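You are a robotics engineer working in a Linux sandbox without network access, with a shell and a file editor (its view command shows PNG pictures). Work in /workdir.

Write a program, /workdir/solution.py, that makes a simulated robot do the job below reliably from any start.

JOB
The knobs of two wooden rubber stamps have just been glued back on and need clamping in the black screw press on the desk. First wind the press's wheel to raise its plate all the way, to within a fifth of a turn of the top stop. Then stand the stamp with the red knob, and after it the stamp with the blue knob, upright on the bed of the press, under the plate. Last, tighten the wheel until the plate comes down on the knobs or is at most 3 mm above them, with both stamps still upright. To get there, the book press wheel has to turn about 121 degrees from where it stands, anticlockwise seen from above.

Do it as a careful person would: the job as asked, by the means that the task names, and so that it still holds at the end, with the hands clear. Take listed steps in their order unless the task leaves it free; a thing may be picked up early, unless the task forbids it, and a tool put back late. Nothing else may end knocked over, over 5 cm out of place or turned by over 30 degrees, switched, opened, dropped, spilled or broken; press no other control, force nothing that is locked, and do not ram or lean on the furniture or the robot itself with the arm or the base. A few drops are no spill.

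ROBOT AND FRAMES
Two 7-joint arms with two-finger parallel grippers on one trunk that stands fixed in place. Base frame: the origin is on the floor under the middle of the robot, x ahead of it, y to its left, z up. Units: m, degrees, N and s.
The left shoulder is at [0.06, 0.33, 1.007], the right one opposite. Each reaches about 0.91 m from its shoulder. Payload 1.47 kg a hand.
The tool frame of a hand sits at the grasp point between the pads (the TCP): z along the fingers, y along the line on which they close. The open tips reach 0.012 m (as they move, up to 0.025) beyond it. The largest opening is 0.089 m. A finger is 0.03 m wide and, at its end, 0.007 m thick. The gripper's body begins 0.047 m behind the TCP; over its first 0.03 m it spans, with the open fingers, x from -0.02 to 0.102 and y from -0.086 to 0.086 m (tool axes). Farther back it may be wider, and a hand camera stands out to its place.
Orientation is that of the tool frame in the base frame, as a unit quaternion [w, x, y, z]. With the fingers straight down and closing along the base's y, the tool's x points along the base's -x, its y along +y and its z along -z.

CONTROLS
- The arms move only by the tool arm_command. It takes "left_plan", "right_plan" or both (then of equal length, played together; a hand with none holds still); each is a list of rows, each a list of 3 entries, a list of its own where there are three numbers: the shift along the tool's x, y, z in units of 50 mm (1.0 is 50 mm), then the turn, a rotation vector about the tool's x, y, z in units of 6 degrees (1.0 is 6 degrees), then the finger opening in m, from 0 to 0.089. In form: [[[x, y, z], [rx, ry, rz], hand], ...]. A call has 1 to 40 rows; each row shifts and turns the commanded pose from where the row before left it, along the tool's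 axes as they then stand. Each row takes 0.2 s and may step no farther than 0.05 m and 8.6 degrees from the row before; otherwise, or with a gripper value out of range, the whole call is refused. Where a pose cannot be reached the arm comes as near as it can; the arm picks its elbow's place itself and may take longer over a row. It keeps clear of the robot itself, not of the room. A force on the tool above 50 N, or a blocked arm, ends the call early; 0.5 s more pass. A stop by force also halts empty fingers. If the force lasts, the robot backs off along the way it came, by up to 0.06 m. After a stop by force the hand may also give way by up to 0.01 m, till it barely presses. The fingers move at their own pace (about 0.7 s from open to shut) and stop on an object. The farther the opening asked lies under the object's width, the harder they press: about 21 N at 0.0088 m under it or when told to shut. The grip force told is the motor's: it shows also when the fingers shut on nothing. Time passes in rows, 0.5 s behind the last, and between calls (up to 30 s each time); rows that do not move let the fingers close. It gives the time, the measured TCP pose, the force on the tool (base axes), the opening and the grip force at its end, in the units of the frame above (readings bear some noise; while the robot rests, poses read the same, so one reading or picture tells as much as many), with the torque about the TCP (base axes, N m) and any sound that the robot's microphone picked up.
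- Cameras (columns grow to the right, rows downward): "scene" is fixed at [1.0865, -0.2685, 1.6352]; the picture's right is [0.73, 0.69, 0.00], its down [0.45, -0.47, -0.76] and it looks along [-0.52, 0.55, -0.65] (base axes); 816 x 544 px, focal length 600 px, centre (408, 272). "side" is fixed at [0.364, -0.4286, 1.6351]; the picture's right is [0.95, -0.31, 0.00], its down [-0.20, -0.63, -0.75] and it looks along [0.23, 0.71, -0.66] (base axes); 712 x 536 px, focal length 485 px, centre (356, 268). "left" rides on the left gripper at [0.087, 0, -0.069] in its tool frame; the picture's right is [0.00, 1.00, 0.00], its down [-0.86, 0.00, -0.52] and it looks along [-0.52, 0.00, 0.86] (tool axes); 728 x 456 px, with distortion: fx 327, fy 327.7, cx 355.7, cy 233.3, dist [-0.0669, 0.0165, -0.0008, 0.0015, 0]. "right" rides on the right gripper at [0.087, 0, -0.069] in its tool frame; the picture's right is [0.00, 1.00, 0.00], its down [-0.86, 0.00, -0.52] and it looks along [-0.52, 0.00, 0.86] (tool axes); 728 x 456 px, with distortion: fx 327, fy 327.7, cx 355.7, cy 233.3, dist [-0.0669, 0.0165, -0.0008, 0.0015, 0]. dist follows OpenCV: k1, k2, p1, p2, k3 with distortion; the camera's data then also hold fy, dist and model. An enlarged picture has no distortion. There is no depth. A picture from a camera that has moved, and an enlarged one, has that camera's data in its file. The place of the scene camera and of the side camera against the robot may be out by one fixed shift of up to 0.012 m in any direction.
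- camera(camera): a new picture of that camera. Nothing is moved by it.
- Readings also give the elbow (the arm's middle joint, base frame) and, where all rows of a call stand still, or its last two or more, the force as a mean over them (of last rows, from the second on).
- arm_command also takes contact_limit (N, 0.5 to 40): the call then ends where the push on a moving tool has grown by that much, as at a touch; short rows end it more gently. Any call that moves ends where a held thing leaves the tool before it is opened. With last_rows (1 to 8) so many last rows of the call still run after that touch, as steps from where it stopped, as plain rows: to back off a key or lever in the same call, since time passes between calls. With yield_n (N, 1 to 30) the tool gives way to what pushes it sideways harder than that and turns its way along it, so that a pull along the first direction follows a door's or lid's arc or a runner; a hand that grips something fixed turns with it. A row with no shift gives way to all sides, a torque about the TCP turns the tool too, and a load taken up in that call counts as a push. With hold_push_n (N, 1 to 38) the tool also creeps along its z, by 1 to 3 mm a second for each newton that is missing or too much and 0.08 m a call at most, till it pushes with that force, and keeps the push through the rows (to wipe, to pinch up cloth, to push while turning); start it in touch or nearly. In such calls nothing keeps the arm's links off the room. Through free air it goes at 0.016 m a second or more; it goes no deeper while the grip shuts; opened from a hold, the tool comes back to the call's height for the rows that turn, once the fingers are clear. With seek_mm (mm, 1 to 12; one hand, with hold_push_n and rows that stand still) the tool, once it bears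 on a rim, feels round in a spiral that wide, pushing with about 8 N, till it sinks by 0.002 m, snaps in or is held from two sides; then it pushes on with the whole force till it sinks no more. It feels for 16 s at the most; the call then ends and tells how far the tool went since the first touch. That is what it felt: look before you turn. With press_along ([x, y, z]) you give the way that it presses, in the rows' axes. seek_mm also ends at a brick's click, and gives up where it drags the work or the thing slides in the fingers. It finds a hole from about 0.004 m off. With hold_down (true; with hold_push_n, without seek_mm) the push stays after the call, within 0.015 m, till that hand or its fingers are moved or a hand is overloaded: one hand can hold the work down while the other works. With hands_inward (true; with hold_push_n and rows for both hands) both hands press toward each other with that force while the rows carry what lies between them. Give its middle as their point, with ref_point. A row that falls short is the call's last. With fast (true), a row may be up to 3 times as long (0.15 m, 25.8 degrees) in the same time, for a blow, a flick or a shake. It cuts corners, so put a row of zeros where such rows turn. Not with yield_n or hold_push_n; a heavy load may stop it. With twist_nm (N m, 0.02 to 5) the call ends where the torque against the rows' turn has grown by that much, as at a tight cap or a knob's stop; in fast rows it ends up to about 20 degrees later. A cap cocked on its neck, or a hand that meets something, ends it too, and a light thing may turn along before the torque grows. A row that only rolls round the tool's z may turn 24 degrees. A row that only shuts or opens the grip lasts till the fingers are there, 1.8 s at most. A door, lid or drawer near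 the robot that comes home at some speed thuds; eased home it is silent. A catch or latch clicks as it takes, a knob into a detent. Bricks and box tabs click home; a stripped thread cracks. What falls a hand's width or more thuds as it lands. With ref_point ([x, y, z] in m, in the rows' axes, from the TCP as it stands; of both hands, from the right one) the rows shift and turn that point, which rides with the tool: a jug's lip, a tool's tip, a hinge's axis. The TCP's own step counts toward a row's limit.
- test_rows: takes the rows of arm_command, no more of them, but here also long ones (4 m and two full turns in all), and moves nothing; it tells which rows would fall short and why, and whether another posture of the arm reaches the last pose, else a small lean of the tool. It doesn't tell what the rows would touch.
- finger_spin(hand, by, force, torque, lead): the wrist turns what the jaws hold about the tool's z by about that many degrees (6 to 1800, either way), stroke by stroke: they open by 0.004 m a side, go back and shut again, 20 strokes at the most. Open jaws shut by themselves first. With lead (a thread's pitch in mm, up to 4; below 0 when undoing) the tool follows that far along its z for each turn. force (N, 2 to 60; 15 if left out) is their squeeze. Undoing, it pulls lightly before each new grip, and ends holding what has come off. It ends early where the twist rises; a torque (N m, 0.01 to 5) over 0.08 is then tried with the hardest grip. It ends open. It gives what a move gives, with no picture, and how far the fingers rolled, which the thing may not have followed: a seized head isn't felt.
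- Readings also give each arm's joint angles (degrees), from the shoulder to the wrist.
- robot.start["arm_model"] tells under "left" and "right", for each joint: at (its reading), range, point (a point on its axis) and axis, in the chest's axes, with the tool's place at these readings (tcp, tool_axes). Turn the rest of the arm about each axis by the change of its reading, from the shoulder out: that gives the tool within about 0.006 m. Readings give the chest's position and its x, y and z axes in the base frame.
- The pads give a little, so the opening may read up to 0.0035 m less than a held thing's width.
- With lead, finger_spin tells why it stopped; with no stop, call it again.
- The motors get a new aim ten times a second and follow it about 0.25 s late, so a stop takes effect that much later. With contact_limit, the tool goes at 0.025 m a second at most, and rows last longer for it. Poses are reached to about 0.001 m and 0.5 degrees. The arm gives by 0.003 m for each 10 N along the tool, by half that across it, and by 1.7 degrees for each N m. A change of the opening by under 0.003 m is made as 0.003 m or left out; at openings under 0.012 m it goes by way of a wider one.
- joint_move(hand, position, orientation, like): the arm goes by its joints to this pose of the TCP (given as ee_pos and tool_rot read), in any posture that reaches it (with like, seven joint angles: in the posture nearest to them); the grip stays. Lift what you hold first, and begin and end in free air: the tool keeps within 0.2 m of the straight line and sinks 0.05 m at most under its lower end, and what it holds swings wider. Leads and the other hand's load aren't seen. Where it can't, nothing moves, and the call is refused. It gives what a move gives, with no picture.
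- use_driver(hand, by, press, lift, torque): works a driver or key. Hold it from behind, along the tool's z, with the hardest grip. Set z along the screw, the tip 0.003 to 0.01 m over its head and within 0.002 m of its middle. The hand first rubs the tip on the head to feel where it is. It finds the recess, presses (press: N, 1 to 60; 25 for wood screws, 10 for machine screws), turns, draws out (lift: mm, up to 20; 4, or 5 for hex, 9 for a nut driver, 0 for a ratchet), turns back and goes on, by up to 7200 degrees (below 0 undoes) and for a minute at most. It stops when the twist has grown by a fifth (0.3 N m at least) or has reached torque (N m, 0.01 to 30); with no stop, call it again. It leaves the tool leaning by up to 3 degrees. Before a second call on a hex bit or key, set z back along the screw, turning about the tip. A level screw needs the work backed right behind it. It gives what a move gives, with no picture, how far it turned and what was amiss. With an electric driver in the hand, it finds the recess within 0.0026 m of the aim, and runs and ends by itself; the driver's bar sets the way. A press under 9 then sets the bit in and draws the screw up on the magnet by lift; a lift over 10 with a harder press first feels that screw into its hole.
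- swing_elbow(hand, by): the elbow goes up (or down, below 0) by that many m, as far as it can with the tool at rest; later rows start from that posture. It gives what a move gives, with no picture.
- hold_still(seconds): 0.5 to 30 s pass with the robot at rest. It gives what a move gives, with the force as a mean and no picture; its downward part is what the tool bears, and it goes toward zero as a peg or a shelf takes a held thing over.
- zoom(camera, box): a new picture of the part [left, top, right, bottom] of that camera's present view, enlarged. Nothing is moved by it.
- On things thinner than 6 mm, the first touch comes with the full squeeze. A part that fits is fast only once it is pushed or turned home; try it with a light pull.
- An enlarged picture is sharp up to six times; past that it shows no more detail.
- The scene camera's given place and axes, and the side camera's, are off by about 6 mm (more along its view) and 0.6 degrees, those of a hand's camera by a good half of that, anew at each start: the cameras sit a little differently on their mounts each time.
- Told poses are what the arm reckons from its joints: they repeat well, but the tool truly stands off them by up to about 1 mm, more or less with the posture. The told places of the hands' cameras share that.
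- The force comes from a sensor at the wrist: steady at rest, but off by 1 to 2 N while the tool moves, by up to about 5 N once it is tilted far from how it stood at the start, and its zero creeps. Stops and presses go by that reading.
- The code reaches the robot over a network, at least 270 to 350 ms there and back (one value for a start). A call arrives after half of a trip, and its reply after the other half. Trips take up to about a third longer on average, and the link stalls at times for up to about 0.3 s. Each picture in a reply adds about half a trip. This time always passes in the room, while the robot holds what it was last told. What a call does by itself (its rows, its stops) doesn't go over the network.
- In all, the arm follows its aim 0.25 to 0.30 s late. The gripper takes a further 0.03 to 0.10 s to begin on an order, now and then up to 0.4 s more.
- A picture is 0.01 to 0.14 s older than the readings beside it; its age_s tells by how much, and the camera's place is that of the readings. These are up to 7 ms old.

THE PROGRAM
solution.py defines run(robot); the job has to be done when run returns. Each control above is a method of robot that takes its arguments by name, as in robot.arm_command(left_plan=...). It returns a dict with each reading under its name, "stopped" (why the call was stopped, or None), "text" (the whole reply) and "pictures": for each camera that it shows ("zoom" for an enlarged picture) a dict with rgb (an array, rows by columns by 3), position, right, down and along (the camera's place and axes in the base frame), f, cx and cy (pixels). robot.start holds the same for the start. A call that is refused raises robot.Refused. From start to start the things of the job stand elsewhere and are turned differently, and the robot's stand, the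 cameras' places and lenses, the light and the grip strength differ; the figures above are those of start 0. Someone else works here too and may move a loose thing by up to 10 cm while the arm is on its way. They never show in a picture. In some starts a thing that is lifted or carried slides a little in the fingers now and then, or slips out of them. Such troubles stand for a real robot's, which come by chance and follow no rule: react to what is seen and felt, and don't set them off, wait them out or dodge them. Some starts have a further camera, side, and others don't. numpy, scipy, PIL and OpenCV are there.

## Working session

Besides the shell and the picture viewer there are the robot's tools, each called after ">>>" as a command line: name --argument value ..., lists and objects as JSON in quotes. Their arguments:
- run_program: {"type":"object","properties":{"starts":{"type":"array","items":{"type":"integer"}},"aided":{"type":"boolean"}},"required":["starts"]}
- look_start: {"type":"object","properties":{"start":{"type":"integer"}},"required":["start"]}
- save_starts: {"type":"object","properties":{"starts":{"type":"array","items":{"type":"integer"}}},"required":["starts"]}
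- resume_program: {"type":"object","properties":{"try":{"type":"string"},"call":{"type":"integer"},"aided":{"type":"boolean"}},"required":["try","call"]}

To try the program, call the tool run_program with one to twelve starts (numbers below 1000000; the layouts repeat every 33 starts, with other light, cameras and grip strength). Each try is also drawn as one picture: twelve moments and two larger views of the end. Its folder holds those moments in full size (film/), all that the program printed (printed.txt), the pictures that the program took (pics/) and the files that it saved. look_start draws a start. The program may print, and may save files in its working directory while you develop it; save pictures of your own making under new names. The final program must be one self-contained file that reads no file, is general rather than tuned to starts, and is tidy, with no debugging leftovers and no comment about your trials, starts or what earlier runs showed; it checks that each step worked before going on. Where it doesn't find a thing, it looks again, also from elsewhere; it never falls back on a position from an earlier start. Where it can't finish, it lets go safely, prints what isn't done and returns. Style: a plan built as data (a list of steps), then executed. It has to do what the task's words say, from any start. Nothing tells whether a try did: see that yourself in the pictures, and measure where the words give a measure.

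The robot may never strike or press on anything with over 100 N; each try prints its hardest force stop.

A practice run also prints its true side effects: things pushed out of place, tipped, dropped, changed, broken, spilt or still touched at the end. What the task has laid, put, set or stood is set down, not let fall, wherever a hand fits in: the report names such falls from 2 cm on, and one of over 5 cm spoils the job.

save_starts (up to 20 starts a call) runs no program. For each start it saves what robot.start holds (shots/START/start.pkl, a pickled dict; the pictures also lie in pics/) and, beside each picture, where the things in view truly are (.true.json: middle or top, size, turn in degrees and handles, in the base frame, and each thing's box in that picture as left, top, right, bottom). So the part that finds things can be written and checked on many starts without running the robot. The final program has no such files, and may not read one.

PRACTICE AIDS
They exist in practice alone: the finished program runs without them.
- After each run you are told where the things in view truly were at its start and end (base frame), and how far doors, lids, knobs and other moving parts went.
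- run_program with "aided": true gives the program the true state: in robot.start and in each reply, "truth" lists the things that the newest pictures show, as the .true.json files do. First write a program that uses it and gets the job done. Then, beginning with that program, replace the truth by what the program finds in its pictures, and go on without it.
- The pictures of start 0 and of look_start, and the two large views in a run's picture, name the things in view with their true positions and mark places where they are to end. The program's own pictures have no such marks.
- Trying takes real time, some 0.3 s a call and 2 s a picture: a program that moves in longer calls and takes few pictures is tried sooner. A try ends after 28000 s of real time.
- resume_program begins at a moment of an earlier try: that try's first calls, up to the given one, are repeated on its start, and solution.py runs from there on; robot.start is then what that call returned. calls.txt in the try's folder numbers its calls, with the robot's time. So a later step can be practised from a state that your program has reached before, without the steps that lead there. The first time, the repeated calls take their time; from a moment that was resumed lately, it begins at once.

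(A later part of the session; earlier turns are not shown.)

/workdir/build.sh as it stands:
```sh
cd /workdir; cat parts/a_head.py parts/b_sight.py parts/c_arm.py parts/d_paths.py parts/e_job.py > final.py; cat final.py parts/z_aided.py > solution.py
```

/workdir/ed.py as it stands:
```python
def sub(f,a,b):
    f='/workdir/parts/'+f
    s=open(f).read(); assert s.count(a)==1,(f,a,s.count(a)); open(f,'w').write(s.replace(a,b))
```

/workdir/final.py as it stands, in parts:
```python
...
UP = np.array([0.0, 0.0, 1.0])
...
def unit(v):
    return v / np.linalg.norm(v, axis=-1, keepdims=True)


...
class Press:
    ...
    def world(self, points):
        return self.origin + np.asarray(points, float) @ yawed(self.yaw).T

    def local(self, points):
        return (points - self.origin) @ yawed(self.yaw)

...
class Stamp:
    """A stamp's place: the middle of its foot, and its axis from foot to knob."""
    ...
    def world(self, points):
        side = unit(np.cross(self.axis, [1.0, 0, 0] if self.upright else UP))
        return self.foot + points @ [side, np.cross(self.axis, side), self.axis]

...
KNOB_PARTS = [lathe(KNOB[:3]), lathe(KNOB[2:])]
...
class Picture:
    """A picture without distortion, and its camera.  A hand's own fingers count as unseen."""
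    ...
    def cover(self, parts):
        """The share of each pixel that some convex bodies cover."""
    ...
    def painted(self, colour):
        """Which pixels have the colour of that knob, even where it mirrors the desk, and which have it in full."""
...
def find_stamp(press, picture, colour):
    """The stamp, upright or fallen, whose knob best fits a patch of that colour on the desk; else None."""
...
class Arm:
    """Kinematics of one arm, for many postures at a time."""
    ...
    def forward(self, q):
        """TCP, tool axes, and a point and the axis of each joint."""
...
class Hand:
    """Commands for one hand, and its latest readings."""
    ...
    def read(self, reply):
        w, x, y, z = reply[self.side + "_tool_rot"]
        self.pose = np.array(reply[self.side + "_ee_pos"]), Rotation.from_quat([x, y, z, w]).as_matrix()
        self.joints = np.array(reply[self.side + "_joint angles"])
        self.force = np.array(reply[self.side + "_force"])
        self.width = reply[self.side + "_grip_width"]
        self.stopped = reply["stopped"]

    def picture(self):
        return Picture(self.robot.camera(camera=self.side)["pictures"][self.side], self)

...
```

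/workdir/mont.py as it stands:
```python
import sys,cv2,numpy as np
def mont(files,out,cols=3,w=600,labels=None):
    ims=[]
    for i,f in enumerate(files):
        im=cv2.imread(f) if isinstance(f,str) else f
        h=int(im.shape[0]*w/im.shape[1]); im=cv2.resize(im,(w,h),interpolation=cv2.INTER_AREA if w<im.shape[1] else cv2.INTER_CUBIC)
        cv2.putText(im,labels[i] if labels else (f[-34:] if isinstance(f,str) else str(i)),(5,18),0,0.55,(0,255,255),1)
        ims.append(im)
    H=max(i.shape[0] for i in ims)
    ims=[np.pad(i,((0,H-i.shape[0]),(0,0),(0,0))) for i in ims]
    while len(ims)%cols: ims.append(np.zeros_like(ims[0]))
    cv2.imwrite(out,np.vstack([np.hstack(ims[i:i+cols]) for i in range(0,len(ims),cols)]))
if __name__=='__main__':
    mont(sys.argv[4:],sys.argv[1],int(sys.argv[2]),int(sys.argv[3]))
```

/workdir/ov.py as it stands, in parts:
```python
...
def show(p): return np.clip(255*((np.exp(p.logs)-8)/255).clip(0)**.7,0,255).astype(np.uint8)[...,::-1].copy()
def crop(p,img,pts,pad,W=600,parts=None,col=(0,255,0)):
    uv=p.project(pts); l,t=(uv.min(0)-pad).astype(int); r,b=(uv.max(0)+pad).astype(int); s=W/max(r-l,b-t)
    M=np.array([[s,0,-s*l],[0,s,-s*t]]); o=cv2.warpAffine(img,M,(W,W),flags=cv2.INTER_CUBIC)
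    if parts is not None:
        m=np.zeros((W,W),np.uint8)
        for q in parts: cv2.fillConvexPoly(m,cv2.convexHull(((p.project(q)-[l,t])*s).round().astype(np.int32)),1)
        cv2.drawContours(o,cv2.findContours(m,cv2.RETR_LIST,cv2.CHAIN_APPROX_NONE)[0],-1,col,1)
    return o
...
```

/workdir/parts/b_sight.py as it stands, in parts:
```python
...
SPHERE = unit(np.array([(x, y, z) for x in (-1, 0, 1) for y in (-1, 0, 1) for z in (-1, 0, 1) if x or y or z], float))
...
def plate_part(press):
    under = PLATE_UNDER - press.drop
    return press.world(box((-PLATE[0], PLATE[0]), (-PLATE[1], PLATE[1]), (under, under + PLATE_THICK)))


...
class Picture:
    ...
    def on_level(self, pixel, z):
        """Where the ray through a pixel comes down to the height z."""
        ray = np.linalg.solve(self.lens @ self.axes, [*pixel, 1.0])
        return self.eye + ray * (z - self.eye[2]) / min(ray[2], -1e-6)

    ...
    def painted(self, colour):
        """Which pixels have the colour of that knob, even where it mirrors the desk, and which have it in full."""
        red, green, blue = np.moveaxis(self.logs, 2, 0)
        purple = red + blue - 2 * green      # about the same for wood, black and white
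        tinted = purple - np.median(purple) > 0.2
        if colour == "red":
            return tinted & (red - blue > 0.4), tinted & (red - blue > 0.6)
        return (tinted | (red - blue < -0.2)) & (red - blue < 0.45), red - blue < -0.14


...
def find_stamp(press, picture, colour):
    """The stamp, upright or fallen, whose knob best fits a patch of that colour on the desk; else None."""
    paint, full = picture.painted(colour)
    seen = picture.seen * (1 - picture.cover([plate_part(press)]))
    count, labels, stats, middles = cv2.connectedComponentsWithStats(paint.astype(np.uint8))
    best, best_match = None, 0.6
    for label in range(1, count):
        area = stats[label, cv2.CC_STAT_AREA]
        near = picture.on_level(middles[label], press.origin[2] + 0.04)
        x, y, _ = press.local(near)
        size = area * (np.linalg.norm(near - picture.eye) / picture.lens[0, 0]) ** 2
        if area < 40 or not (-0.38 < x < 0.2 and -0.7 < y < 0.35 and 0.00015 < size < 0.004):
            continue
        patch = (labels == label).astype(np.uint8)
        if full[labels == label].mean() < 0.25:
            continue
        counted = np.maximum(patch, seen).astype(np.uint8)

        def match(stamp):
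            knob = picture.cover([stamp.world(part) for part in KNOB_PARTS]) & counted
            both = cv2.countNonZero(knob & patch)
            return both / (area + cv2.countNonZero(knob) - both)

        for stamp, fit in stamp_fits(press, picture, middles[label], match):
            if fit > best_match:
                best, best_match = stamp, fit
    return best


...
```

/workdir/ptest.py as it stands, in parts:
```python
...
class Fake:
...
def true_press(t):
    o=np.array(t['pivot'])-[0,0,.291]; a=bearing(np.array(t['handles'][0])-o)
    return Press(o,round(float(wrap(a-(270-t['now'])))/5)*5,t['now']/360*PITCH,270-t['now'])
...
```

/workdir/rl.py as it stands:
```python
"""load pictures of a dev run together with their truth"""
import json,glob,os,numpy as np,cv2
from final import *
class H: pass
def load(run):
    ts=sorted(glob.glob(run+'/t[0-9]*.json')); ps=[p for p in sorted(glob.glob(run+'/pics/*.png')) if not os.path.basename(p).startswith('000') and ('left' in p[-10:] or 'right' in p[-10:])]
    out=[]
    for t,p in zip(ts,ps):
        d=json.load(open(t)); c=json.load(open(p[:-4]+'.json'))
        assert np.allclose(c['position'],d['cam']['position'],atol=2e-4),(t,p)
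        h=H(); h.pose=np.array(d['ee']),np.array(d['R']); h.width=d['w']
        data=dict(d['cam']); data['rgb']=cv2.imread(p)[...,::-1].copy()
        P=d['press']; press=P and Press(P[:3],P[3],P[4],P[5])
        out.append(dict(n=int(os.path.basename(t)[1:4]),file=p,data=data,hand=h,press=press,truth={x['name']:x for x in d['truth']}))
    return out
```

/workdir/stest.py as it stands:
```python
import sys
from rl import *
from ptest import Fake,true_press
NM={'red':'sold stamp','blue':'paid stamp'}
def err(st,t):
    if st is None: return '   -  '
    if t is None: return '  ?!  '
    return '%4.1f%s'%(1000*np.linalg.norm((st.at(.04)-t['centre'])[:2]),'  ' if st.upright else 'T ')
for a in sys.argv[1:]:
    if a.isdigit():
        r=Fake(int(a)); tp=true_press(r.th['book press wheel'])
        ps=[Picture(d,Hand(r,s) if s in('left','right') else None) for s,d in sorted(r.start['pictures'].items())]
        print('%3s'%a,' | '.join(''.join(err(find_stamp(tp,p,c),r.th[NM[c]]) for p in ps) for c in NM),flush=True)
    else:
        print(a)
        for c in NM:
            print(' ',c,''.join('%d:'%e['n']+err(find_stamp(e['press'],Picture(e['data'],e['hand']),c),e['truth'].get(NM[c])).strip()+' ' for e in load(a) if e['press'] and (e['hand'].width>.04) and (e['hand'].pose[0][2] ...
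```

```bash
cd /workdir && cat > jm.py <<'E'
import re,glob,sys,numpy as np
from ptest import *
r=Fake(0); A=Arm(r.start,'left'); print(A.low,A.high); print(A.points.round(3)); print(A.axes.round(2))
rows=[]
for f in sorted(sum((glob.glob(a+'/log.txt') for a in sys.argv[1:]),[])):
    prev={}
    for l in open(f):
        m=re.match(r'#(\d+) (\d+) (\w+) (\w) \[(.*?)\] F \[.*?\] w \S+ \[(.*?)\]( +dq (\d+))?( MISS \[(.*?)\])?',l)
        if not m: continue
        q=np.array(m[6].split(),float)
        if m[3]=='joint': rows.append((f[5:-8],m[1],m[4],int(m[8]),prev.get(m[4]),q,m[10] and np.array(m[10].split(),float),np.array(m[5].split(),float)))
        prev[m[4]]=q
d=np.array([x[3] for x in rows]); print(len(d),np.histogram(d,[0,2,4,6,9,13,20,40,400]))
for x in rows:
    if x[3]>12:
        pts=A.forward(np.stack([x[6],x[5]]))[2]
        print(x[0],x[1],x[2],x[3],'from',x[4],'like',x[6],'got',x[5],'elbow',pts[0,3].round(2),pts[1,3].round(2),'wrist',pts[0,4].round(2))
E
python jm.py "runs/012*" "runs/013*" | sed 's/\.  */ /g; s/\.\]/]/g' | cut -c1-250
```

```text
[-175 -116 -175 -3 -175 -95 -175] [175 118 175 181 175 178 175]
[[ 0.06   0.33   1.007]
 [ 0.06   0.33   1.007]
 [-0.026  0.469  1.25 ]
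 [ 0.011  0.443  1.278]
 [ 0.24   0.295  1.498]
 [ 0.24   0.295  1.498]
 [ 0.302  0.25   1.401]]
[[ 0 0 -1 ]
 [ 0.85  0.52  0 ]
 [ 0.29 -0.47 -0.83]
 [ 0.66  0.73 -0.19]
 [-0.72  0.53 -0.45]
 [ 0.59  0.81  0 ]
 [ 0 -0 1 ]]
527 (array([210, 181,  73,  38,   5,   8,   7,   5]), array([  0,   2,   4,   6,   9,  13,  20,  40, 400]))
012_start0 140 l 13 from [-37 61 87 61 -91 51 34] like [-47 51 100 75 -94 83 66] got [-48 40 88 75 -81 73 66] elbow [0.25 0.46 1.2 ] [0.23 0.44 1.23] wrist [0.54 0.32 1.34]
012_start20 87 l 64 from [ -6 -92 -85 141 102 1 80] like [  -4 -105 -86 140 141 -13 111] got [-13 -72 -84 154 94 21 176] elbow [-0.23  0.36  0.93] [-0.22  0.32  1.1 ] wrist [-0.05  0.65  1.01]
013_start2 58 l 182 from [ 35 -37 -23 118 37 -34 -90] like [  28 -75 3 133 16 -79 -108] got [ 41 48 172 137 -17 -68 74] elbow [-0.18  0.45  1.13] [0.19 0.2  1.24] wrist [0.03 0.32 1.38]
013_start2 61 l 16 from [  0 65 153 129 0 -72 -3] like [-19 74 144 125 8 -75 -44] got [-31 66 139 126 10 -73 -29] elbow [0.33 0.39 1.13] [0.29 0.43 1.16] wrist [0.2  0.14 1.34]
013_start2 62 l 17 from [-31 66 139 126 10 -73 -29] like [-19 74 144 125 8 -75 -44] got [-32 65 139 126 10 -73 -27] elbow [0.33 0.39 1.13] [0.29 0.43 1.17] wrist [0.2  0.14 1.34]
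013_start20 87 l 210 from [ -6 -93 -85 140 105 1 77] like [  -4 -105 -86 140 141 -13 112] got [ -13 -100 -103 164 -21 -6 -99] elbow [-0.23  0.36  0.93] [-0.23  0.32  0.94] wrist [-0.05  0.65  1.01]
013_start20 88 l 20 from [ -13 -100 -103 164 -21 -6 -99] like [-12 -96 -89 153 21 17 -53] got [-12 -87 -87 151 41 21 -67] elbow [-0.24  0.32  0.98] [-0.24  0.32  1.03] wrist [-0.02  0.6   1.01]
013_start20 113 l 17 from [ -25 -96 -107 156 135 -11 116] like [ -2 -82 -70 142 97 31 107] got [ -8 -64 -72 143 102 48 111] elbow [-0.23  0.37  1.07] [-0.2   0.34  1.15] wrist [-0.01  0.63  1.13]
013_start20 114 l 16 from [ -8 -64 -72 143 102 48 111] like [ 21 -67 -33 129 58 73 98] got [  5 -58 -31 127 69 86 93] elbow [-0.17  0.45  1.16] [-0.16  0.38  1.2 ] wrist [0.13 0.52 1.34]
013_start20 115 l 15 from [  5 -58 -31 127 69 86 93] like [ 21 -67 -33 129 58 73 98] got [  6 -58 -32 127 69 87 92] elbow [-0.17  0.45  1.16] [-0.16  0.38  1.2 ] wrist [0.13 0.52 1.34]
013_start20 170 l 18 from [ 35 -45 -65 108 -68 51 18] like [ 25 -56 -50 108 -56 67 -20] got [ 11 -43 -50 110 -38 55 -31] elbow [-0.13  0.46  1.2 ] [-0.1   0.4   1.24] wrist [0.13 0.64 1.37]
013_start20 171 l 20 from [ 11 -43 -50 110 -38 55 -31] like [ 14 -65 -37 108 -42 79 -59] got [ -5 -53 -37 110 -23 69 -73] elbow [-0.17  0.42  1.17] [-0.15  0.34  1.22] wrist [0.02 0.59 1.41]
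013_start20 172 l 20 from [ -5 -53 -37 110 -23 69 -73] like [ 14 -65 -37 108 -42 79 -59] got [ -5 -53 -37 110 -23 69 -73] elbow [-0.17  0.42  1.17] [-0.15  0.34  1.22] wrist [0.02 0.59 1.41]
013_start23 4 l 49 from [-83 -22 1 95 -21 81 100] like [-94 -25 1 109 -43 43 92] got [-45 -30 -29 107 -68 60 104] elbow [0.07 0.25 1.29] [-0.03  0.27  1.28] wrist [0.05 0.59 1.41]
013_start23 5 l 85 from [-45 -30 -29 107 -68 60 104] like [-70 -31 -20 121 -81 17 92] got [-155 -31 33 104 -118 -27 156] elbow [0.01 0.23 1.28] [0.17 0.31 1.28] wrist [0.01 0.58 1.35]
013_start3 108 l 25 from [ 118 -31 -60 118 -140 88 -26] like [ 133 -54 -61 103 -135 90 16] got [ 115 -29 -67 100 -114 68 28] elbow [0.24 0.46 1.2 ] [0.16 0.42 1.27] wrist [0.4  0.18 1.34]
013_start3 109 l 31 from [ 115 -29 -67 100 -114 68 28] like [ 147 -77 -63 89 -130 91 58] got [ 139 -47 -90 86 -100 64 69] elbow [0.32 0.44 1.1 ] [0.26 0.43 1.21] wrist [0.52 0.21 1.27]
013_start3 159 l 13 from [146 -62 -93 60 -83 46 22] like [ 137 -61 -84 80 -108 50 47] got [137 -50 -96 80 -98 40 50] elbow [0.28 0.46 1.15] [0.26 0.45 1.19] wrist [0.58 0.3  1.25]
013_start3 160 l 27 from [137 -50 -96 80 -98 40 50] like [ 128 -61 -74 100 -133 54 71] got [ 124 -34 -92 97 -122 34 88] elbow [0.25 0.5  1.16] [0.2  0.44 1.25] wrist [0.5  0.26 1.25]
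013_start30 90 r 25 from [ 40 59 0 82 -90 95 141] like [ 13 15 0 78 -45 100 141] got [ 28 38 0 82 -70 96 141] elbow [0.18 0.3  1.28] [0.26 0.23 1.21] wrist [0.52 0.22 1.34]
```

```bash
cd /workdir && cat >> jm.py <<'E'
Q=np.array([x[6] if x[6] is not None else x[5] for x in rows]); tcp,tool,pts,ax=A.forward(Q)
S,E_,W=pts[:,0],pts[:,3],pts[:,4]; u=unit(W-S); e=E_-S; e=unit(e-(e*u).sum(1)[:,None]*u); upv=unit(UP-u[:,2:]*u)
sw=np.degrees(np.arctan2((np.cross(upv,e)*u).sum(1),(upv*e).sum(1)))
P=np.array([x[4] if x[4] is not None else x[5] for x in rows]); step=np.abs(Q-P).max(1)
ims=[]
for name,v in [('swivel',sw),('q2',Q[:,1]),('q6',Q[:,5]),('q5',Q[:,4]),('wristz',W[:,2]),('elbowz-wristz',E_[:,2]-W[:,2]),('step',step),('q4',Q[:,3]),('horiz',np.hypot(*(W-S).T[:2]))]:
    im=np.zeros((300,500,3),np.uint8)
    for a,b in zip(v,d): cv2.circle(im,(int(10+480*(a-v.min())/np.ptp(v)),int(290-50*np.log1p(b))),2,(255,255,255) if b<13 else (0,0,255),-1)
    cv2.putText(im,'%s %.2f..%.2f'%(name,v.min(),v.max()),(60,20),0,.6,(0,255,0),1); ims.append(im)
mont(ims,'view/a.png',3,500,labels=['']*9)
E
python jm.py "runs/012*" "runs/013*" >/dev/null
```

```text
(no output)
```

View /workdir/view/a.png

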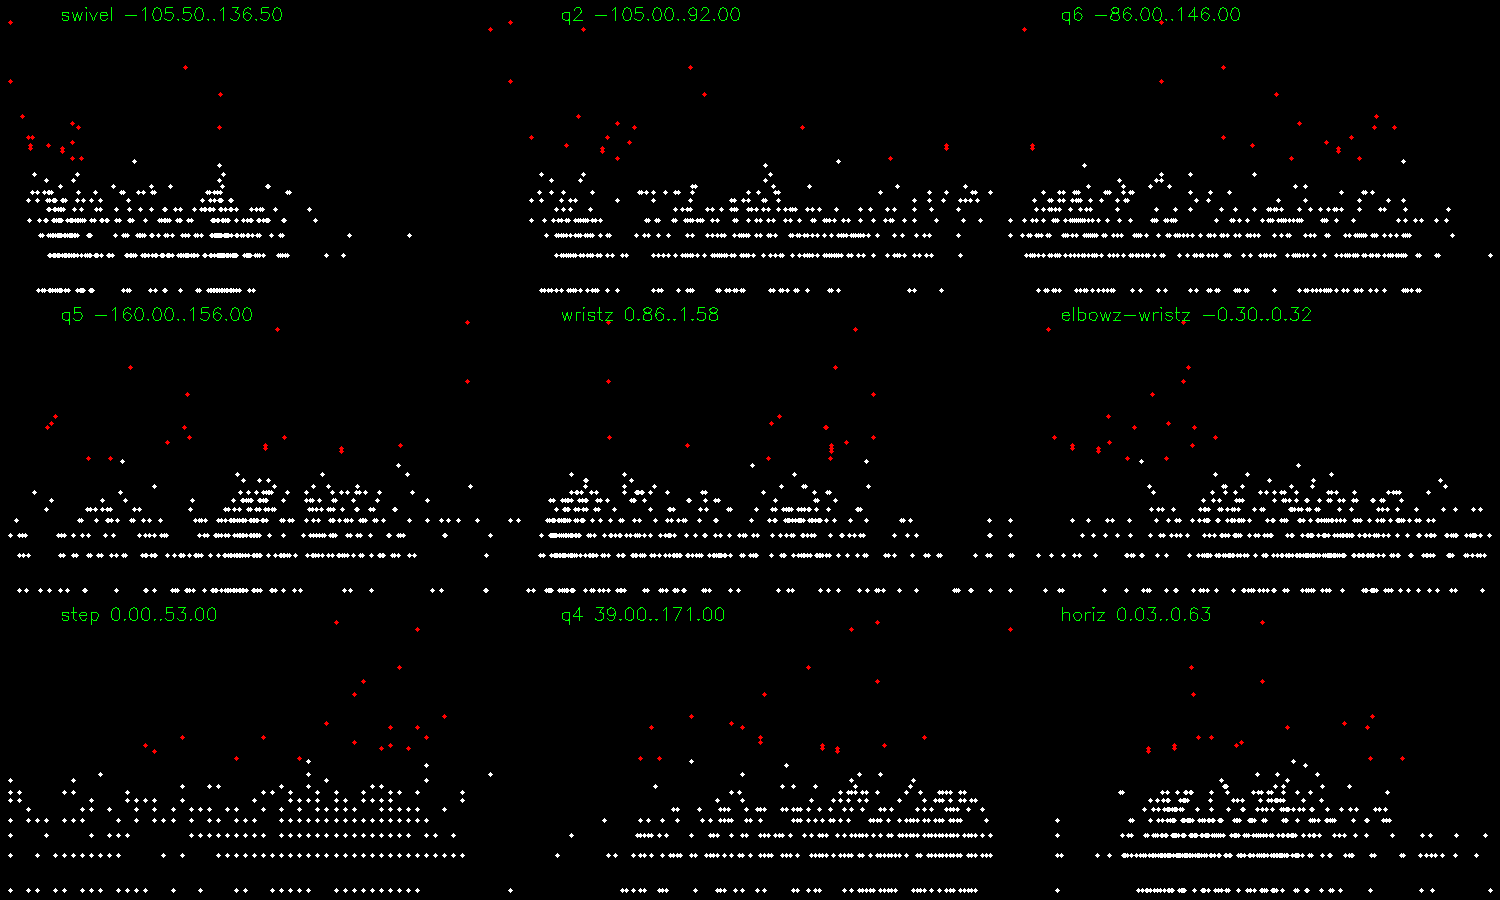

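```bash
cd /workdir && python - <<'E'
from rl import *
import final
from mont import mont
L=load('runs/013_start30'); ims=[]
f=final.stamp_fits
def g(*a):
    r=f(*a); print('   ',a[2].round(),[(press.local(s.foot).round(3),s.axis.round(2),round(float(m),3)) for s,m in r]); return r
final.stamp_fits=g
for e in L:
    if e['n'] in (60,66,68,70,89,92):
        pic=Picture(e['data'],e['hand']); press=e['press']; print(e['n']); s=find_stamp(press,pic,'red')
        rgb=np.clip(np.exp(pic.logs)-8,0,255).astype(np.uint8)[...,::-1].copy()
        cv2.drawContours(rgb,cv2.findContours(pic.painted('red')[0].astype(np.uint8),cv2.RETR_LIST,cv2.CHAIN_APPROX_NONE)[0],-1,(0,255,255),1)
        cv2.drawContours(rgb,cv2.findContours(pic.cover([s.world(p) for p in KNOB_PARTS]),cv2.RETR_LIST,cv2.CHAIN_APPROX_NONE)[0],-1,(0,255,0),1)
        ims.append(rgb)
mont(ims,'view/a.png',3,660)
E
for d in runs/012_* runs/013_start{2,3,4,5,20,23,30}; do echo $d $(grep "STAMP red" $d/log.txt | awk -F"'true'," '{print $2}' | cut -d"]" -f1 | uniq | head -3 | tr '\n' ' ') '|' $(grep "STAMP blue" $d/log.txt | awk -F"'true'," '{print $2}' | cut -d"]" -f1 | uniq | head -3| tr '\n' ' '); done
```

```text
60
    [552. 196.] [(array([-0.203, -0.161,  0.   ]), array([0., 0., 1.]), 0.178), (array([-0.141, -0.21 , -0.   ]), array([-0.17,  0.96,  0.23]), 0.132)]
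    [355. 215.] [(array([-0.216, -0.022,  0.   ]), array([0., 0., 1.]), 0.563), (array([-0.177, -0.08 ,  0.022]), array([ 0.48,  0.87, -0.13]), 0.901)]
66
    [358. 136.] [(array([-0.202,  0.008,  0.   ]), array([0., 0., 1.]), 0.627), (array([-0.176, -0.076,  0.016]), array([ 0.46,  0.89, -0.03]), 0.882)]
68
    [360. 219.] [(array([-0.207,  0.021,  0.   ]), array([0., 0., 1.]), 0.441), (array([-0.177, -0.076,  0.017]), array([ 0.46,  0.89, -0.05]), 0.808)]
    [528. 429.] [(array([-0.093, -0.069,  0.026]), array([0., 0., 1.]), 1.168)]
    [535. 444.] [(array([ 0.058, -0.231,  0.   ]), array([0., 0., 1.]), 1.202), (array([-0.065, -0.099,  0.026]), array([0., 0., 1.]), 1.202)]
    [581. 438.] [(array([ 0.078, -0.194,  0.   ]), array([0., 0., 1.]), 1.196), (array([-0.053, -0.077,  0.026]), array([0., 0., 1.]), 1.196)]
    [564. 446.] [(array([ 0.091, -0.23 ,  0.   ]), array([0., 0., 1.]), 1.212), (array([-0.045, -0.098,  0.026]), array([0., 0., 1.]), 1.212)]
70
    [363. 219.] [(array([-0.206,  0.022,  0.   ]), array([0., 0., 1.]), 0.468), (array([-0.176, -0.076,  0.017]), array([ 0.45,  0.89, -0.05]), 0.755)]
    [510. 405.] [(array([-0.128, -0.036,  0.026]), array([0., 0., 1.]), 1.128)]
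    [538. 437.] [(array([-0.081, -0.077,  0.026]), array([0., 0., 1.]), 1.186)]
    [577. 437.] [(array([ 0.064, -0.193,  0.   ]), array([0., 0., 1.]), 1.194), (array([-0.057, -0.077,  0.026]), array([0., 0., 1.]), 1.194)]
89
    [707. 370.] [(array([-0.235, -0.115,  0.   ]), array([0., 0., 1.]), 0.324), (array([-0.262, -0.143,  0.013]), array([ 0.43, -0.9 ,  0.02]), 0.446)]
    [443. 421.] [(array([-0.232, -0.005,  0.   ]), array([0., 0., 1.]), 0.666), (array([-0.184, -0.079,  0.027]), array([ 0.53,  0.82, -0.22]), 0.926)]
92
    [468. 221.] [(array([-0.206, -0.159,  0.   ]), array([0., 0., 1.]), 0.191), (array([-0.138, -0.186, -0.012]), array([-0.41,  0.81,  0.42]), 0.152)]
    [295. 228.] [(array([-0.214, -0.033,  0.   ]), array([0., 0., 1.]), 0.593), (array([-0.18 , -0.08 ,  0.027]), array([ 0.51,  0.83, -0.21]), 0.94)]
runs/012_start0 [0.59, -0.075, 0.8 [0.704, 0.403, 0.826 [0.704, 0.403, 0.825 | [0.63, 0.17, 0.8 [0.704, 0.301, 0.826 [0.704, 0.301, 0.825
runs/012_start20 [0.409, 0.496, 0.8 [0.162, 0.755, 0.8 [0.265, 0.818, 0.826 | [0.311, 0.543, 0.8 [0.258, 0.673, 0.8
runs/013_start2 [0.603, 0.003, 0.8 [0.711, 0.388, 0.826 [0.711, 0.388, 0.825 | [0.563, 0.129, 0.8 [0.711, 0.273, 0.826 [0.711, 0.273, 0.825
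runs/013_start3 [0.638, -0.076, 0.8 [0.708, 0.234, 0.826 [0.708, 0.234, 0.825 | [0.53, 0.087, 0.8 [0.711, 0.35, 0.826 [0.711, 0.35, 0.825
runs/013_start4 [0.639, -0.031, 0.8 [0.612, 0.265, 0.8 [0.624, 0.387, 0.8 | [0.575, 0.039, 0.8 [0.616, 0.281, 0.8 [0.723, 0.251, 0.826
runs/013_start5 [0.592, -0.092, 0.8 [0.713, 0.268, 0.826 [0.713, 0.268, 0.825 | [0.632, 0.177, 0.8 [0.629, 0.174, 0.8 [0.717, 0.18, 0.826
runs/013_start20 [0.409, 0.496, 0.8 [0.159, 0.757, 0.8 [0.265, 0.818, 0.826 | [0.311, 0.543, 0.8 [0.327, 0.744, 0.826 [0.327, 0.744, 0.825
runs/013_start23 [0.581, 0.341, 0.8 [0.254, 0.664, 0.8 [0.278, 0.801, 0.826 | [0.472, 0.401, 0.8 [0.217, 0.699, 0.8 [0.332, 0.736, 0.826
runs/013_start30 [0.403, -0.494, 0.8 [0.651, -0.201, 0.775 | [0.556, -0.273, 0.8
```

View /workdir/view/a.png

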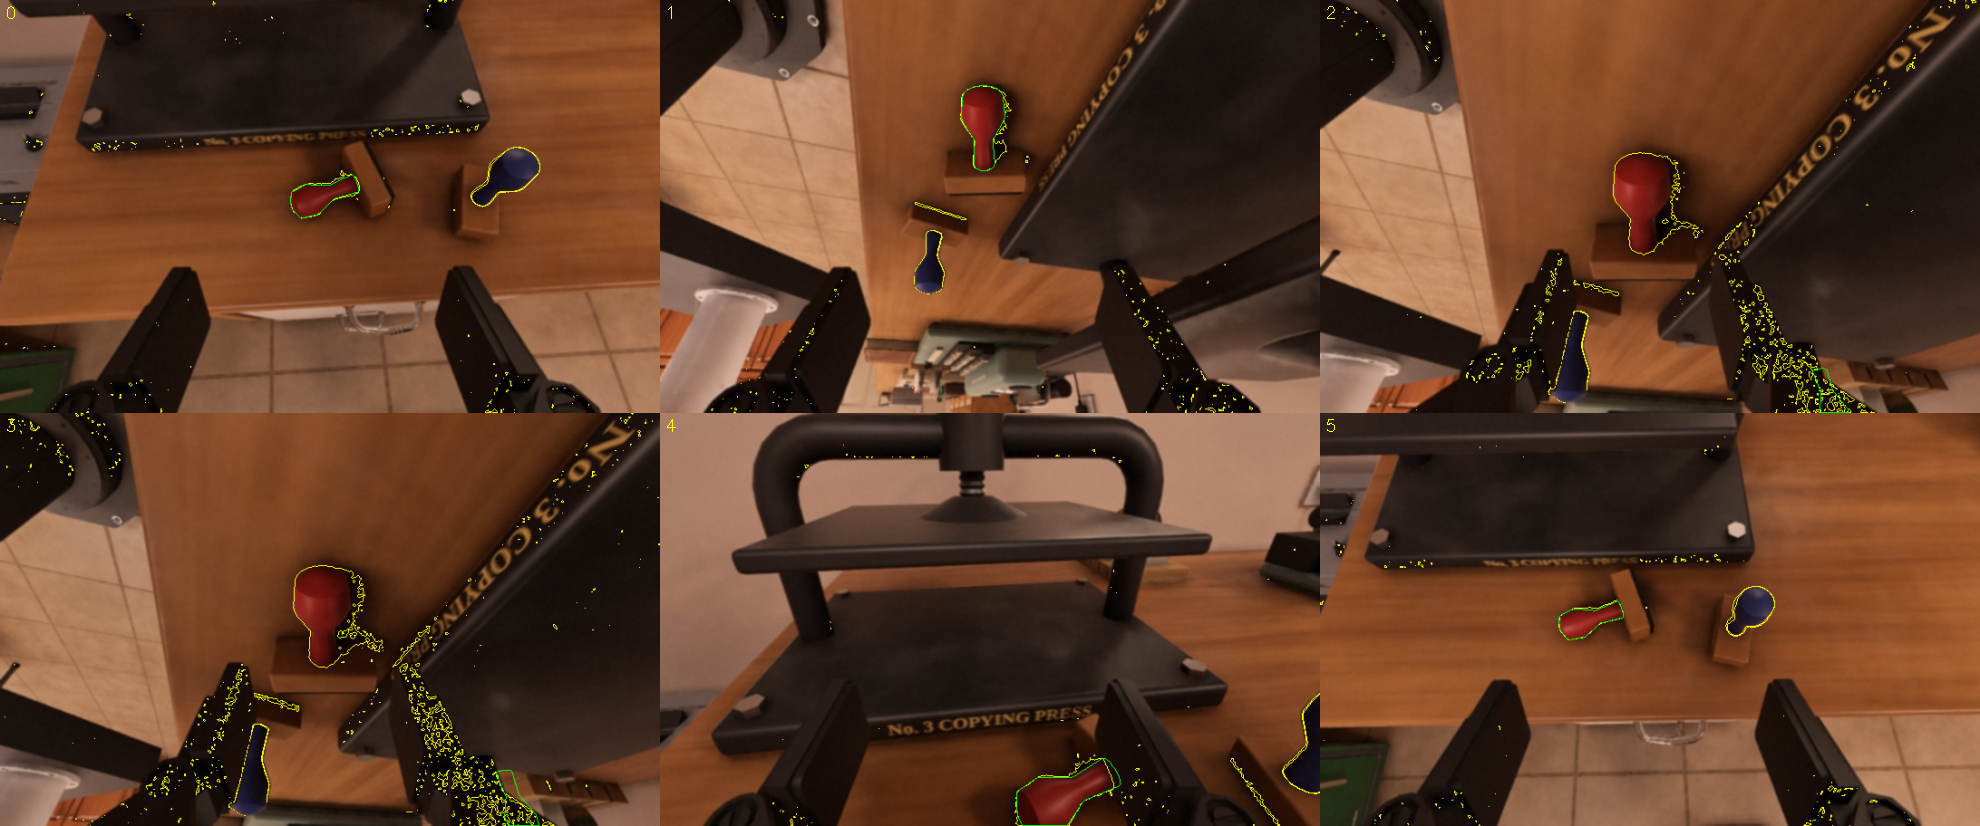

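```bash
cd /workdir && export OMP_NUM_THREADS=1 && python - <<'E'
from ed import sub
sub('b_sight.py','''        tinted = purple - np.median(purple) > 0.2
        if colour == "red":
            return tinted & (red - blue > 0.4), tinted & (red - blue > 0.6)
        return (tinted | (red - blue < -0.2)) & (red - blue < 0.45), red - blue < -0.14
''','''        purple -= np.median(purple) + 4 * np.exp(-green)
        if colour == "red":
            return (purple > 0.14) & (red - blue > 0.4), (purple > 0.3) & (red - blue > 0.7)
        return ((purple > 0.14) | (red - blue < -0.25)) & (red - blue < 0.5), (purple > 0.14) & (red - blue < -0.1)
''')
s=open('parts/b_sight.py').read()
a=s.index('    paint, full = picture.painted(colour)'); b=s.index('        for stamp, fit in stamp_fits')
s=s[:a]+'''    paint, full = picture.painted(colour)
    seen = (picture.seen > picture.cover([plate_part(press)])).astype(np.uint8)
    count, labels, stats, middles = cv2.connectedComponentsWithStats(paint & seen)
    best, best_match = None, 0.6
    for label in np.flatnonzero(stats[1:, cv2.CC_STAT_AREA] >= 40) + 1:
        patch, area = labels == label, stats[label, cv2.CC_STAT_AREA]
        near = picture.on_level(middles[label], press.origin[2] + 0.04)
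        x, y, _ = press.local(near)
        size = area * (np.linalg.norm(near - picture.eye) / picture.lens[0, 0]) ** 2
        if not (-0.38 < x < 0.2 and -0.7 < y < 0.35 and 0.00015 < size < 0.004 and full[patch].mean() > 0.25):
            continue

        def match(stamp):
            knob = picture.cover([stamp.world(part) for part in KNOB_PARTS])
            both, shown = cv2.countNonZero(knob & patch), cv2.countNonZero(knob & seen)
            return both / (area + shown - both + 0.2 * (cv2.countNonZero(knob) - shown))

'''+s[b:]
s=s.replace("count, labels, stats, middles","_, labels, stats, middles")
open('parts/b_sight.py','w').write(s)
E
sh build.sh; (python stest.py $(seq 0 32) > view/new2.txt &); python stest.py runs/012_start{0,20} runs/013_start{2,3,4,5,20,23,30}; sleep 20; cat view/new2.txt | paste - - 
```

```text
runs/012_start0
  red 6:12.5 9:3.8 51:2.9 53:2.6 64:1.5 68:- 70:- 81:3.5 85:5.7 146:3.8 
  blue 6:- 9:3.6 51:- 53:- 64:- 68:3.1 70:2.4 81:1.4 85:3.6 146:2.0 
runs/012_start20
  red 8:2.7 10:- 49:0.8 51:1.6 62:2.9 68:1.6 70:1.5 81:1.5 92:- 94:- 104:2.5 
  blue 8:- 10:3.0 49:2.7 51:4.2 62:- 68:- 70:- 81:- 92:1.2 94:0.9 104:0.9 
runs/013_start2
  red 6:0.3 9:- 66:2.4 68:2.7 79:2.6 83:- 85:- 96:3.9 100:3.1 164:3.3 
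  blue 6:- 9:- 66:- 68:- 79:- 83:2.4 85:2.5 96:2.3 100:1.6 164:1.4 
runs/013_start3
  red 5:8.4 8:4.4 63:3.3 65:2.9 76:2.6 81:- 83:4.3 94:3.0 104:2.3 164:4.8 
  blue 5:- 8:- 63:- 65:- 76:- 81:2.8 83:2.5 94:2.2 104:4.0 164:2.8 
runs/013_start4
  red 6:6.6 9:6.8 54:3.3 56:3.4 67:3.9 75:4.2 77:4.1 90:3.0 94:4.5 96:4.5 107:4.1 111:- 113:- 124:- 129:5.7 131:5.2 142:- 152:11.0 214:7.8 
  blue 6:6.7 9:- 54:- 56:- 67:- 75:7.2 77:7.3 90:- 94:- 96:- 107:- 111:4.7 113:4.9 124:4.4 129:4.5 131:4.5 142:3.4 152:7.7 214:6.0 
runs/013_start5
  red 7:- 10:- 61:2.2 63:2.2 74:1.1 82:0.8 84:0.5 95:1.7 98:0.3 100:0.6 111:0.9 115:1.2 173:0.7 
  blue 7:5.7 10:6.4 61:- 63:- 74:1.9 82:0.5 84:0.1 95:4.3 98:1.3 100:1.0 111:1.5 115:1.8 173:1.4 
runs/013_start20
  red 8:2.2 10:- 49:1.2 51:1.7 62:2.3 68:1.0 70:0.9 81:1.2 95:- 97:- 108:3.1 112:3.1 176:2.4 
  blue 8:- 10:3.4 49:3.1 51:4.1 62:- 68:- 70:- 81:- 95:1.0 97:1.2 108:2.6 112:2.4 176:2.5 
runs/013_start23
  red 8:3.3 10:1.2 45:2.8 47:3.5 58:2.6 68:1.7 70:1.9 81:1.7 88:- 90:- 101:- 109:1.2 116:- 118:1.5 129:0.7 133:1.6 203:1.8 
  blue 8:3.1 10:- 45:4.4 47:- 58:- 68:4.1 70:- 81:- 88:6.4 90:7.6 101:- 109:1.3 116:2.2 118:2.0 129:2.2 133:2.2 203:3.0 
runs/013_start30
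  red 5:12.9 8:- 11:- 45:1.3 47:0.7 49:0.6 60:0.6T 66:3.2T 68:3.3T 70:3.1T 81:- 89:3.2T 92:1.6T 97:0.5T 102:0.7T 
  blue 5:- 8:4.1 11:- 45:- 47:- 49:- 60:3.2 66:2.8 68:2.3 70:1.5 81:- 89:6.0 92:1.7 97:2.1 102:1.9 
  0  9.3   6.2  30.7   7.8   |  8.0   7.3  29.8   3.9  	  1  3.5   3.1  15.5  15.5   |  4.2   6.2  14.3  11.5  
  2  2.0   4.2  15.5  16.5   |  2.2   4.5  15.8  13.4  	  3  5.9   0.7   9.7  19.0   |  5.0   1.3   8.4  14.0  
  4  4.3   2.3  16.5  10.2   |  3.8   2.3  16.1   9.1  	  5  9.9  10.2  14.2  10.2   |  7.9   9.9  14.6  12.2  
  6    -   6.7   2.5  11.6   |  2.6   5.8   1.5  12.0  	  7 13.8   7.9  12.7  12.6   | 11.6   8.2  12.2   9.7  
  8  5.7   3.9  16.9   5.8   |  5.4   4.4  16.0   8.7  	  9  7.3   2.2  16.0   9.7   |  5.2   2.4  16.4   6.9  
 10    -   4.3  22.0  18.1   |  5.8   3.4  24.5  16.8  	 11  6.2   4.6   9.0  12.9   |  5.6   4.1   9.0  13.7  
 12  9.2   7.3   5.2  16.4   |  7.6  10.5   7.2  17.1  	 13  9.9   0.7   5.6  13.8   |  9.5   1.0   5.8  13.9  
 14  3.3   3.0  16.9   7.4   |  1.8   2.6  15.5   9.2  	 15  8.4   3.6  12.7  13.7   |  7.3   2.4  13.9  10.9  
 16  4.7   6.1   8.3  13.5   |  5.7   4.5   8.0  10.1  	 17  3.6   5.7  14.1   1.3   |  5.0   7.3  11.9   1.3  
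 18  4.0  10.7  25.1  11.3   |  3.1  12.5  22.8  10.6  	 19  2.2   5.1   9.0  10.0   |  3.1   7.7   5.9  10.7  
 20  0.1   5.5  13.4   8.7   |  1.9   6.0  13.8   9.5  	 21  3.4   4.3  13.4   6.3   |  3.9   5.3  13.2   6.0  
 22  3.3   4.8   7.8   5.2   |  3.1   5.9   7.3   7.4  	 23  8.0   7.1   7.1   9.2   |  7.1   7.3   8.0   8.7  
 24  3.9   2.6  10.8   5.3   |  4.3   1.7  11.2   4.8  	 25  9.4   5.2  18.4  13.8   |  8.0   5.7  19.9  12.8  
 26  6.9   6.6  11.9   3.1   |  4.9   6.4  11.5   3.5  	 27  3.9   5.0  10.9   1.2   |  5.1   4.0  12.9   0.3  
 28  2.2   5.2   5.0  11.4   |  0.3   4.3   5.3  12.3  	 29  9.3   8.1   6.5   4.5   |  7.0   8.2   9.6   4.3  
 30  2.6   1.7   7.8   9.3   |  4.9   4.1   7.8  11.3  	 31  1.9   5.4   3.3   5.3   |  2.9   5.9   2.6   4.1  
 32  1.5   9.7  11.1   6.6   |  1.8   4.8  12.3   6.6  	
```

```bash
cd /workdir && export OMP_NUM_THREADS=1 && cat > held.py <<'E'
import sys
from rl import *
np.set_printoptions(precision=1,suppress=True)
for run in sys.argv[1:]:
    L=[e for e in load(run) if .015<e['hand'].width<.04]
    for a,b in zip(L[::2],L[1::2]):
        out=[]
        for e in(a,b):
            h=e['hand']; pic=Picture(e['data'],h)
            c,nm=min((('red','sold stamp'),('blue','paid stamp')),key=lambda k:np.linalg.norm(np.array(e['truth'].get(k[1],{'centre':[9,9,9]})['centre'])-h.pose[0]))
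            m=pic.painted(c)[1]&pic.cover([h.pose[0]+0.035*SPHERE]); r,cc=np.nonzero(m)
            out.append((np.array([np.percentile(r,3),np.median(cc),np.percentile(r,20)]),1000*(np.array(e['truth'][nm]['centre'])-h.pose[0])@h.pose[1],e['truth'][nm]['tilt'],len(r)))
        print(run[5:],a['n'],b['n'],c,'px',out[1][0]-out[0][0],'true',out[1][1]-out[0][1],out[0][2],out[1][2],out[0][3],out[1][3])
E
python held.py runs/012_start{0,20} runs/013_start{2,3,4,20,23}
```

```text
012_start0 56 59 red px [-1. -3. -8.] true [ 0.3  0.6 -0. ] 2 2 6005 7220
012_start0 73 76 blue px [-2.  0. -1.] true [-0.3  0.4 -0.1] 2 2 7000 7329
012_start20 54 57 red px [0. 0. 1.] true [-0.5  0.9 -0.5] 1 3 10096 8151
012_start20 73 76 red px [ 0. -1.  3.] true [ 0.7  0.3 -0.3] 1 1 8077 7535
012_start20 97 100 blue px [52. -1. 47.] true [-33.3   7.   13.1] 1 14 7572 3332
013_start2 71 74 red px [-3. -1. -7.] true [-0.3  1.2 -0.2] 2 4 6551 7235
013_start2 88 91 blue px [-1.  0. -1.] true [-0.2  0.   0.1] 2 2 6877 7041
013_start3 68 71 red px [-2.  2. -5.] true [0.5 0.3 0.2] 3 3 6333 6195
013_start3 86 89 blue px [-3.  1. -6.] true [-0.3  0.3 -0. ] 1 2 6030 6365
013_start4 59 62 red px [1.  1.  1.8] true [-0.9 -1.7 -0. ] 3 7 5737 6176
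013_start4 80 83 red px [-1.  0. -7.] true [0.7 0.  0.3] 3 3 6728 7156
013_start4 99 102 red px [-1. -2.  3.] true [1.2 0.2 0.6] 3 3 8154 7500
013_start4 116 119 blue px [-1.  -5.  -0.4] true [-0.2  0.4 -0. ] 3 4 6871 7219
013_start4 134 137 blue px [ 0. -2.  2.] true [0.3 0.3 0.4] 4 3 7811 7117
013_start20 54 57 red px [0. 0. 1.] true [-1.3 -0.1 -0. ] 0 0 10138 8375
013_start20 73 76 red px [ 0. -1.  4.] true [0.7 0.6 0.1] 1 1 8044 7539
013_start20 100 103 blue px [-1. -1.  0.] true [ 0.1 -0.4 -0.2] 1 1 7053 7101
013_start23 50 53 red px [7. 6. 3.] true [-0.2 -1.4 -0.7] 1 1 8013 7358
013_start23 73 76 red px [-1.  0.  0.] true [-0.   0.  -0.5] 2 2 7193 7702
013_start23 93 96 blue px [ 0. -3. -3.] true [-0.1  0.9 -0.4] 2 2 3637 2943
013_start23 121 124 blue px [-1. -2. -1.] true [-0.   0.7  0.2] 3 3 6331 6938
```

```bash
cd /workdir && export OMP_NUM_THREADS=1 && python - <<'E'
from rl import *
from ptest import Fake,true_press
from ov import crop,show
from mont import mont
ims=[]
def add(p,press,t,c):
    st=Stamp([*t['centre'][:2],t['centre'][2]-.04]); ps=[st.world(k) for k in KNOB_PARTS]; im=show(p); a,b=p.painted(c)
    ims.append(crop(p,im,np.vstack(ps),20,300,ps)); v=np.stack([a*255,b*255,(1-p.seen*(1-p.cover([plate_part(press)])))*255],-1).astype(np.uint8); ims.append(crop(p,v,np.vstack(ps),20,300,ps))
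for n in(6,10):
    r=Fake(n); tp=true_press(r.th['book press wheel']); add(Picture(r.start['pictures']['left'],Hand(r,'left')),tp,r.th['sold stamp'],'red')
for run,n,c,nm in(('012_start0',6,'blue','paid stamp'),('013_start23',47,'blue','paid stamp'),('013_start23',101,'blue','paid stamp'),('013_start23',90,'blue','paid stamp'),('013_start4',152,'red','sold stamp'),('013_start4',142,'red','sold stamp'),('013_start3',81,'red','sold stamp')):
    e=[x for x in load('runs/'+run) if x['n']==n][0]; add(Picture(e['data'],e['hand']),e['press'],e['truth'][nm],c)
mont(ims,'view/a.png',6,300)
E
```

```text
(no output)
```

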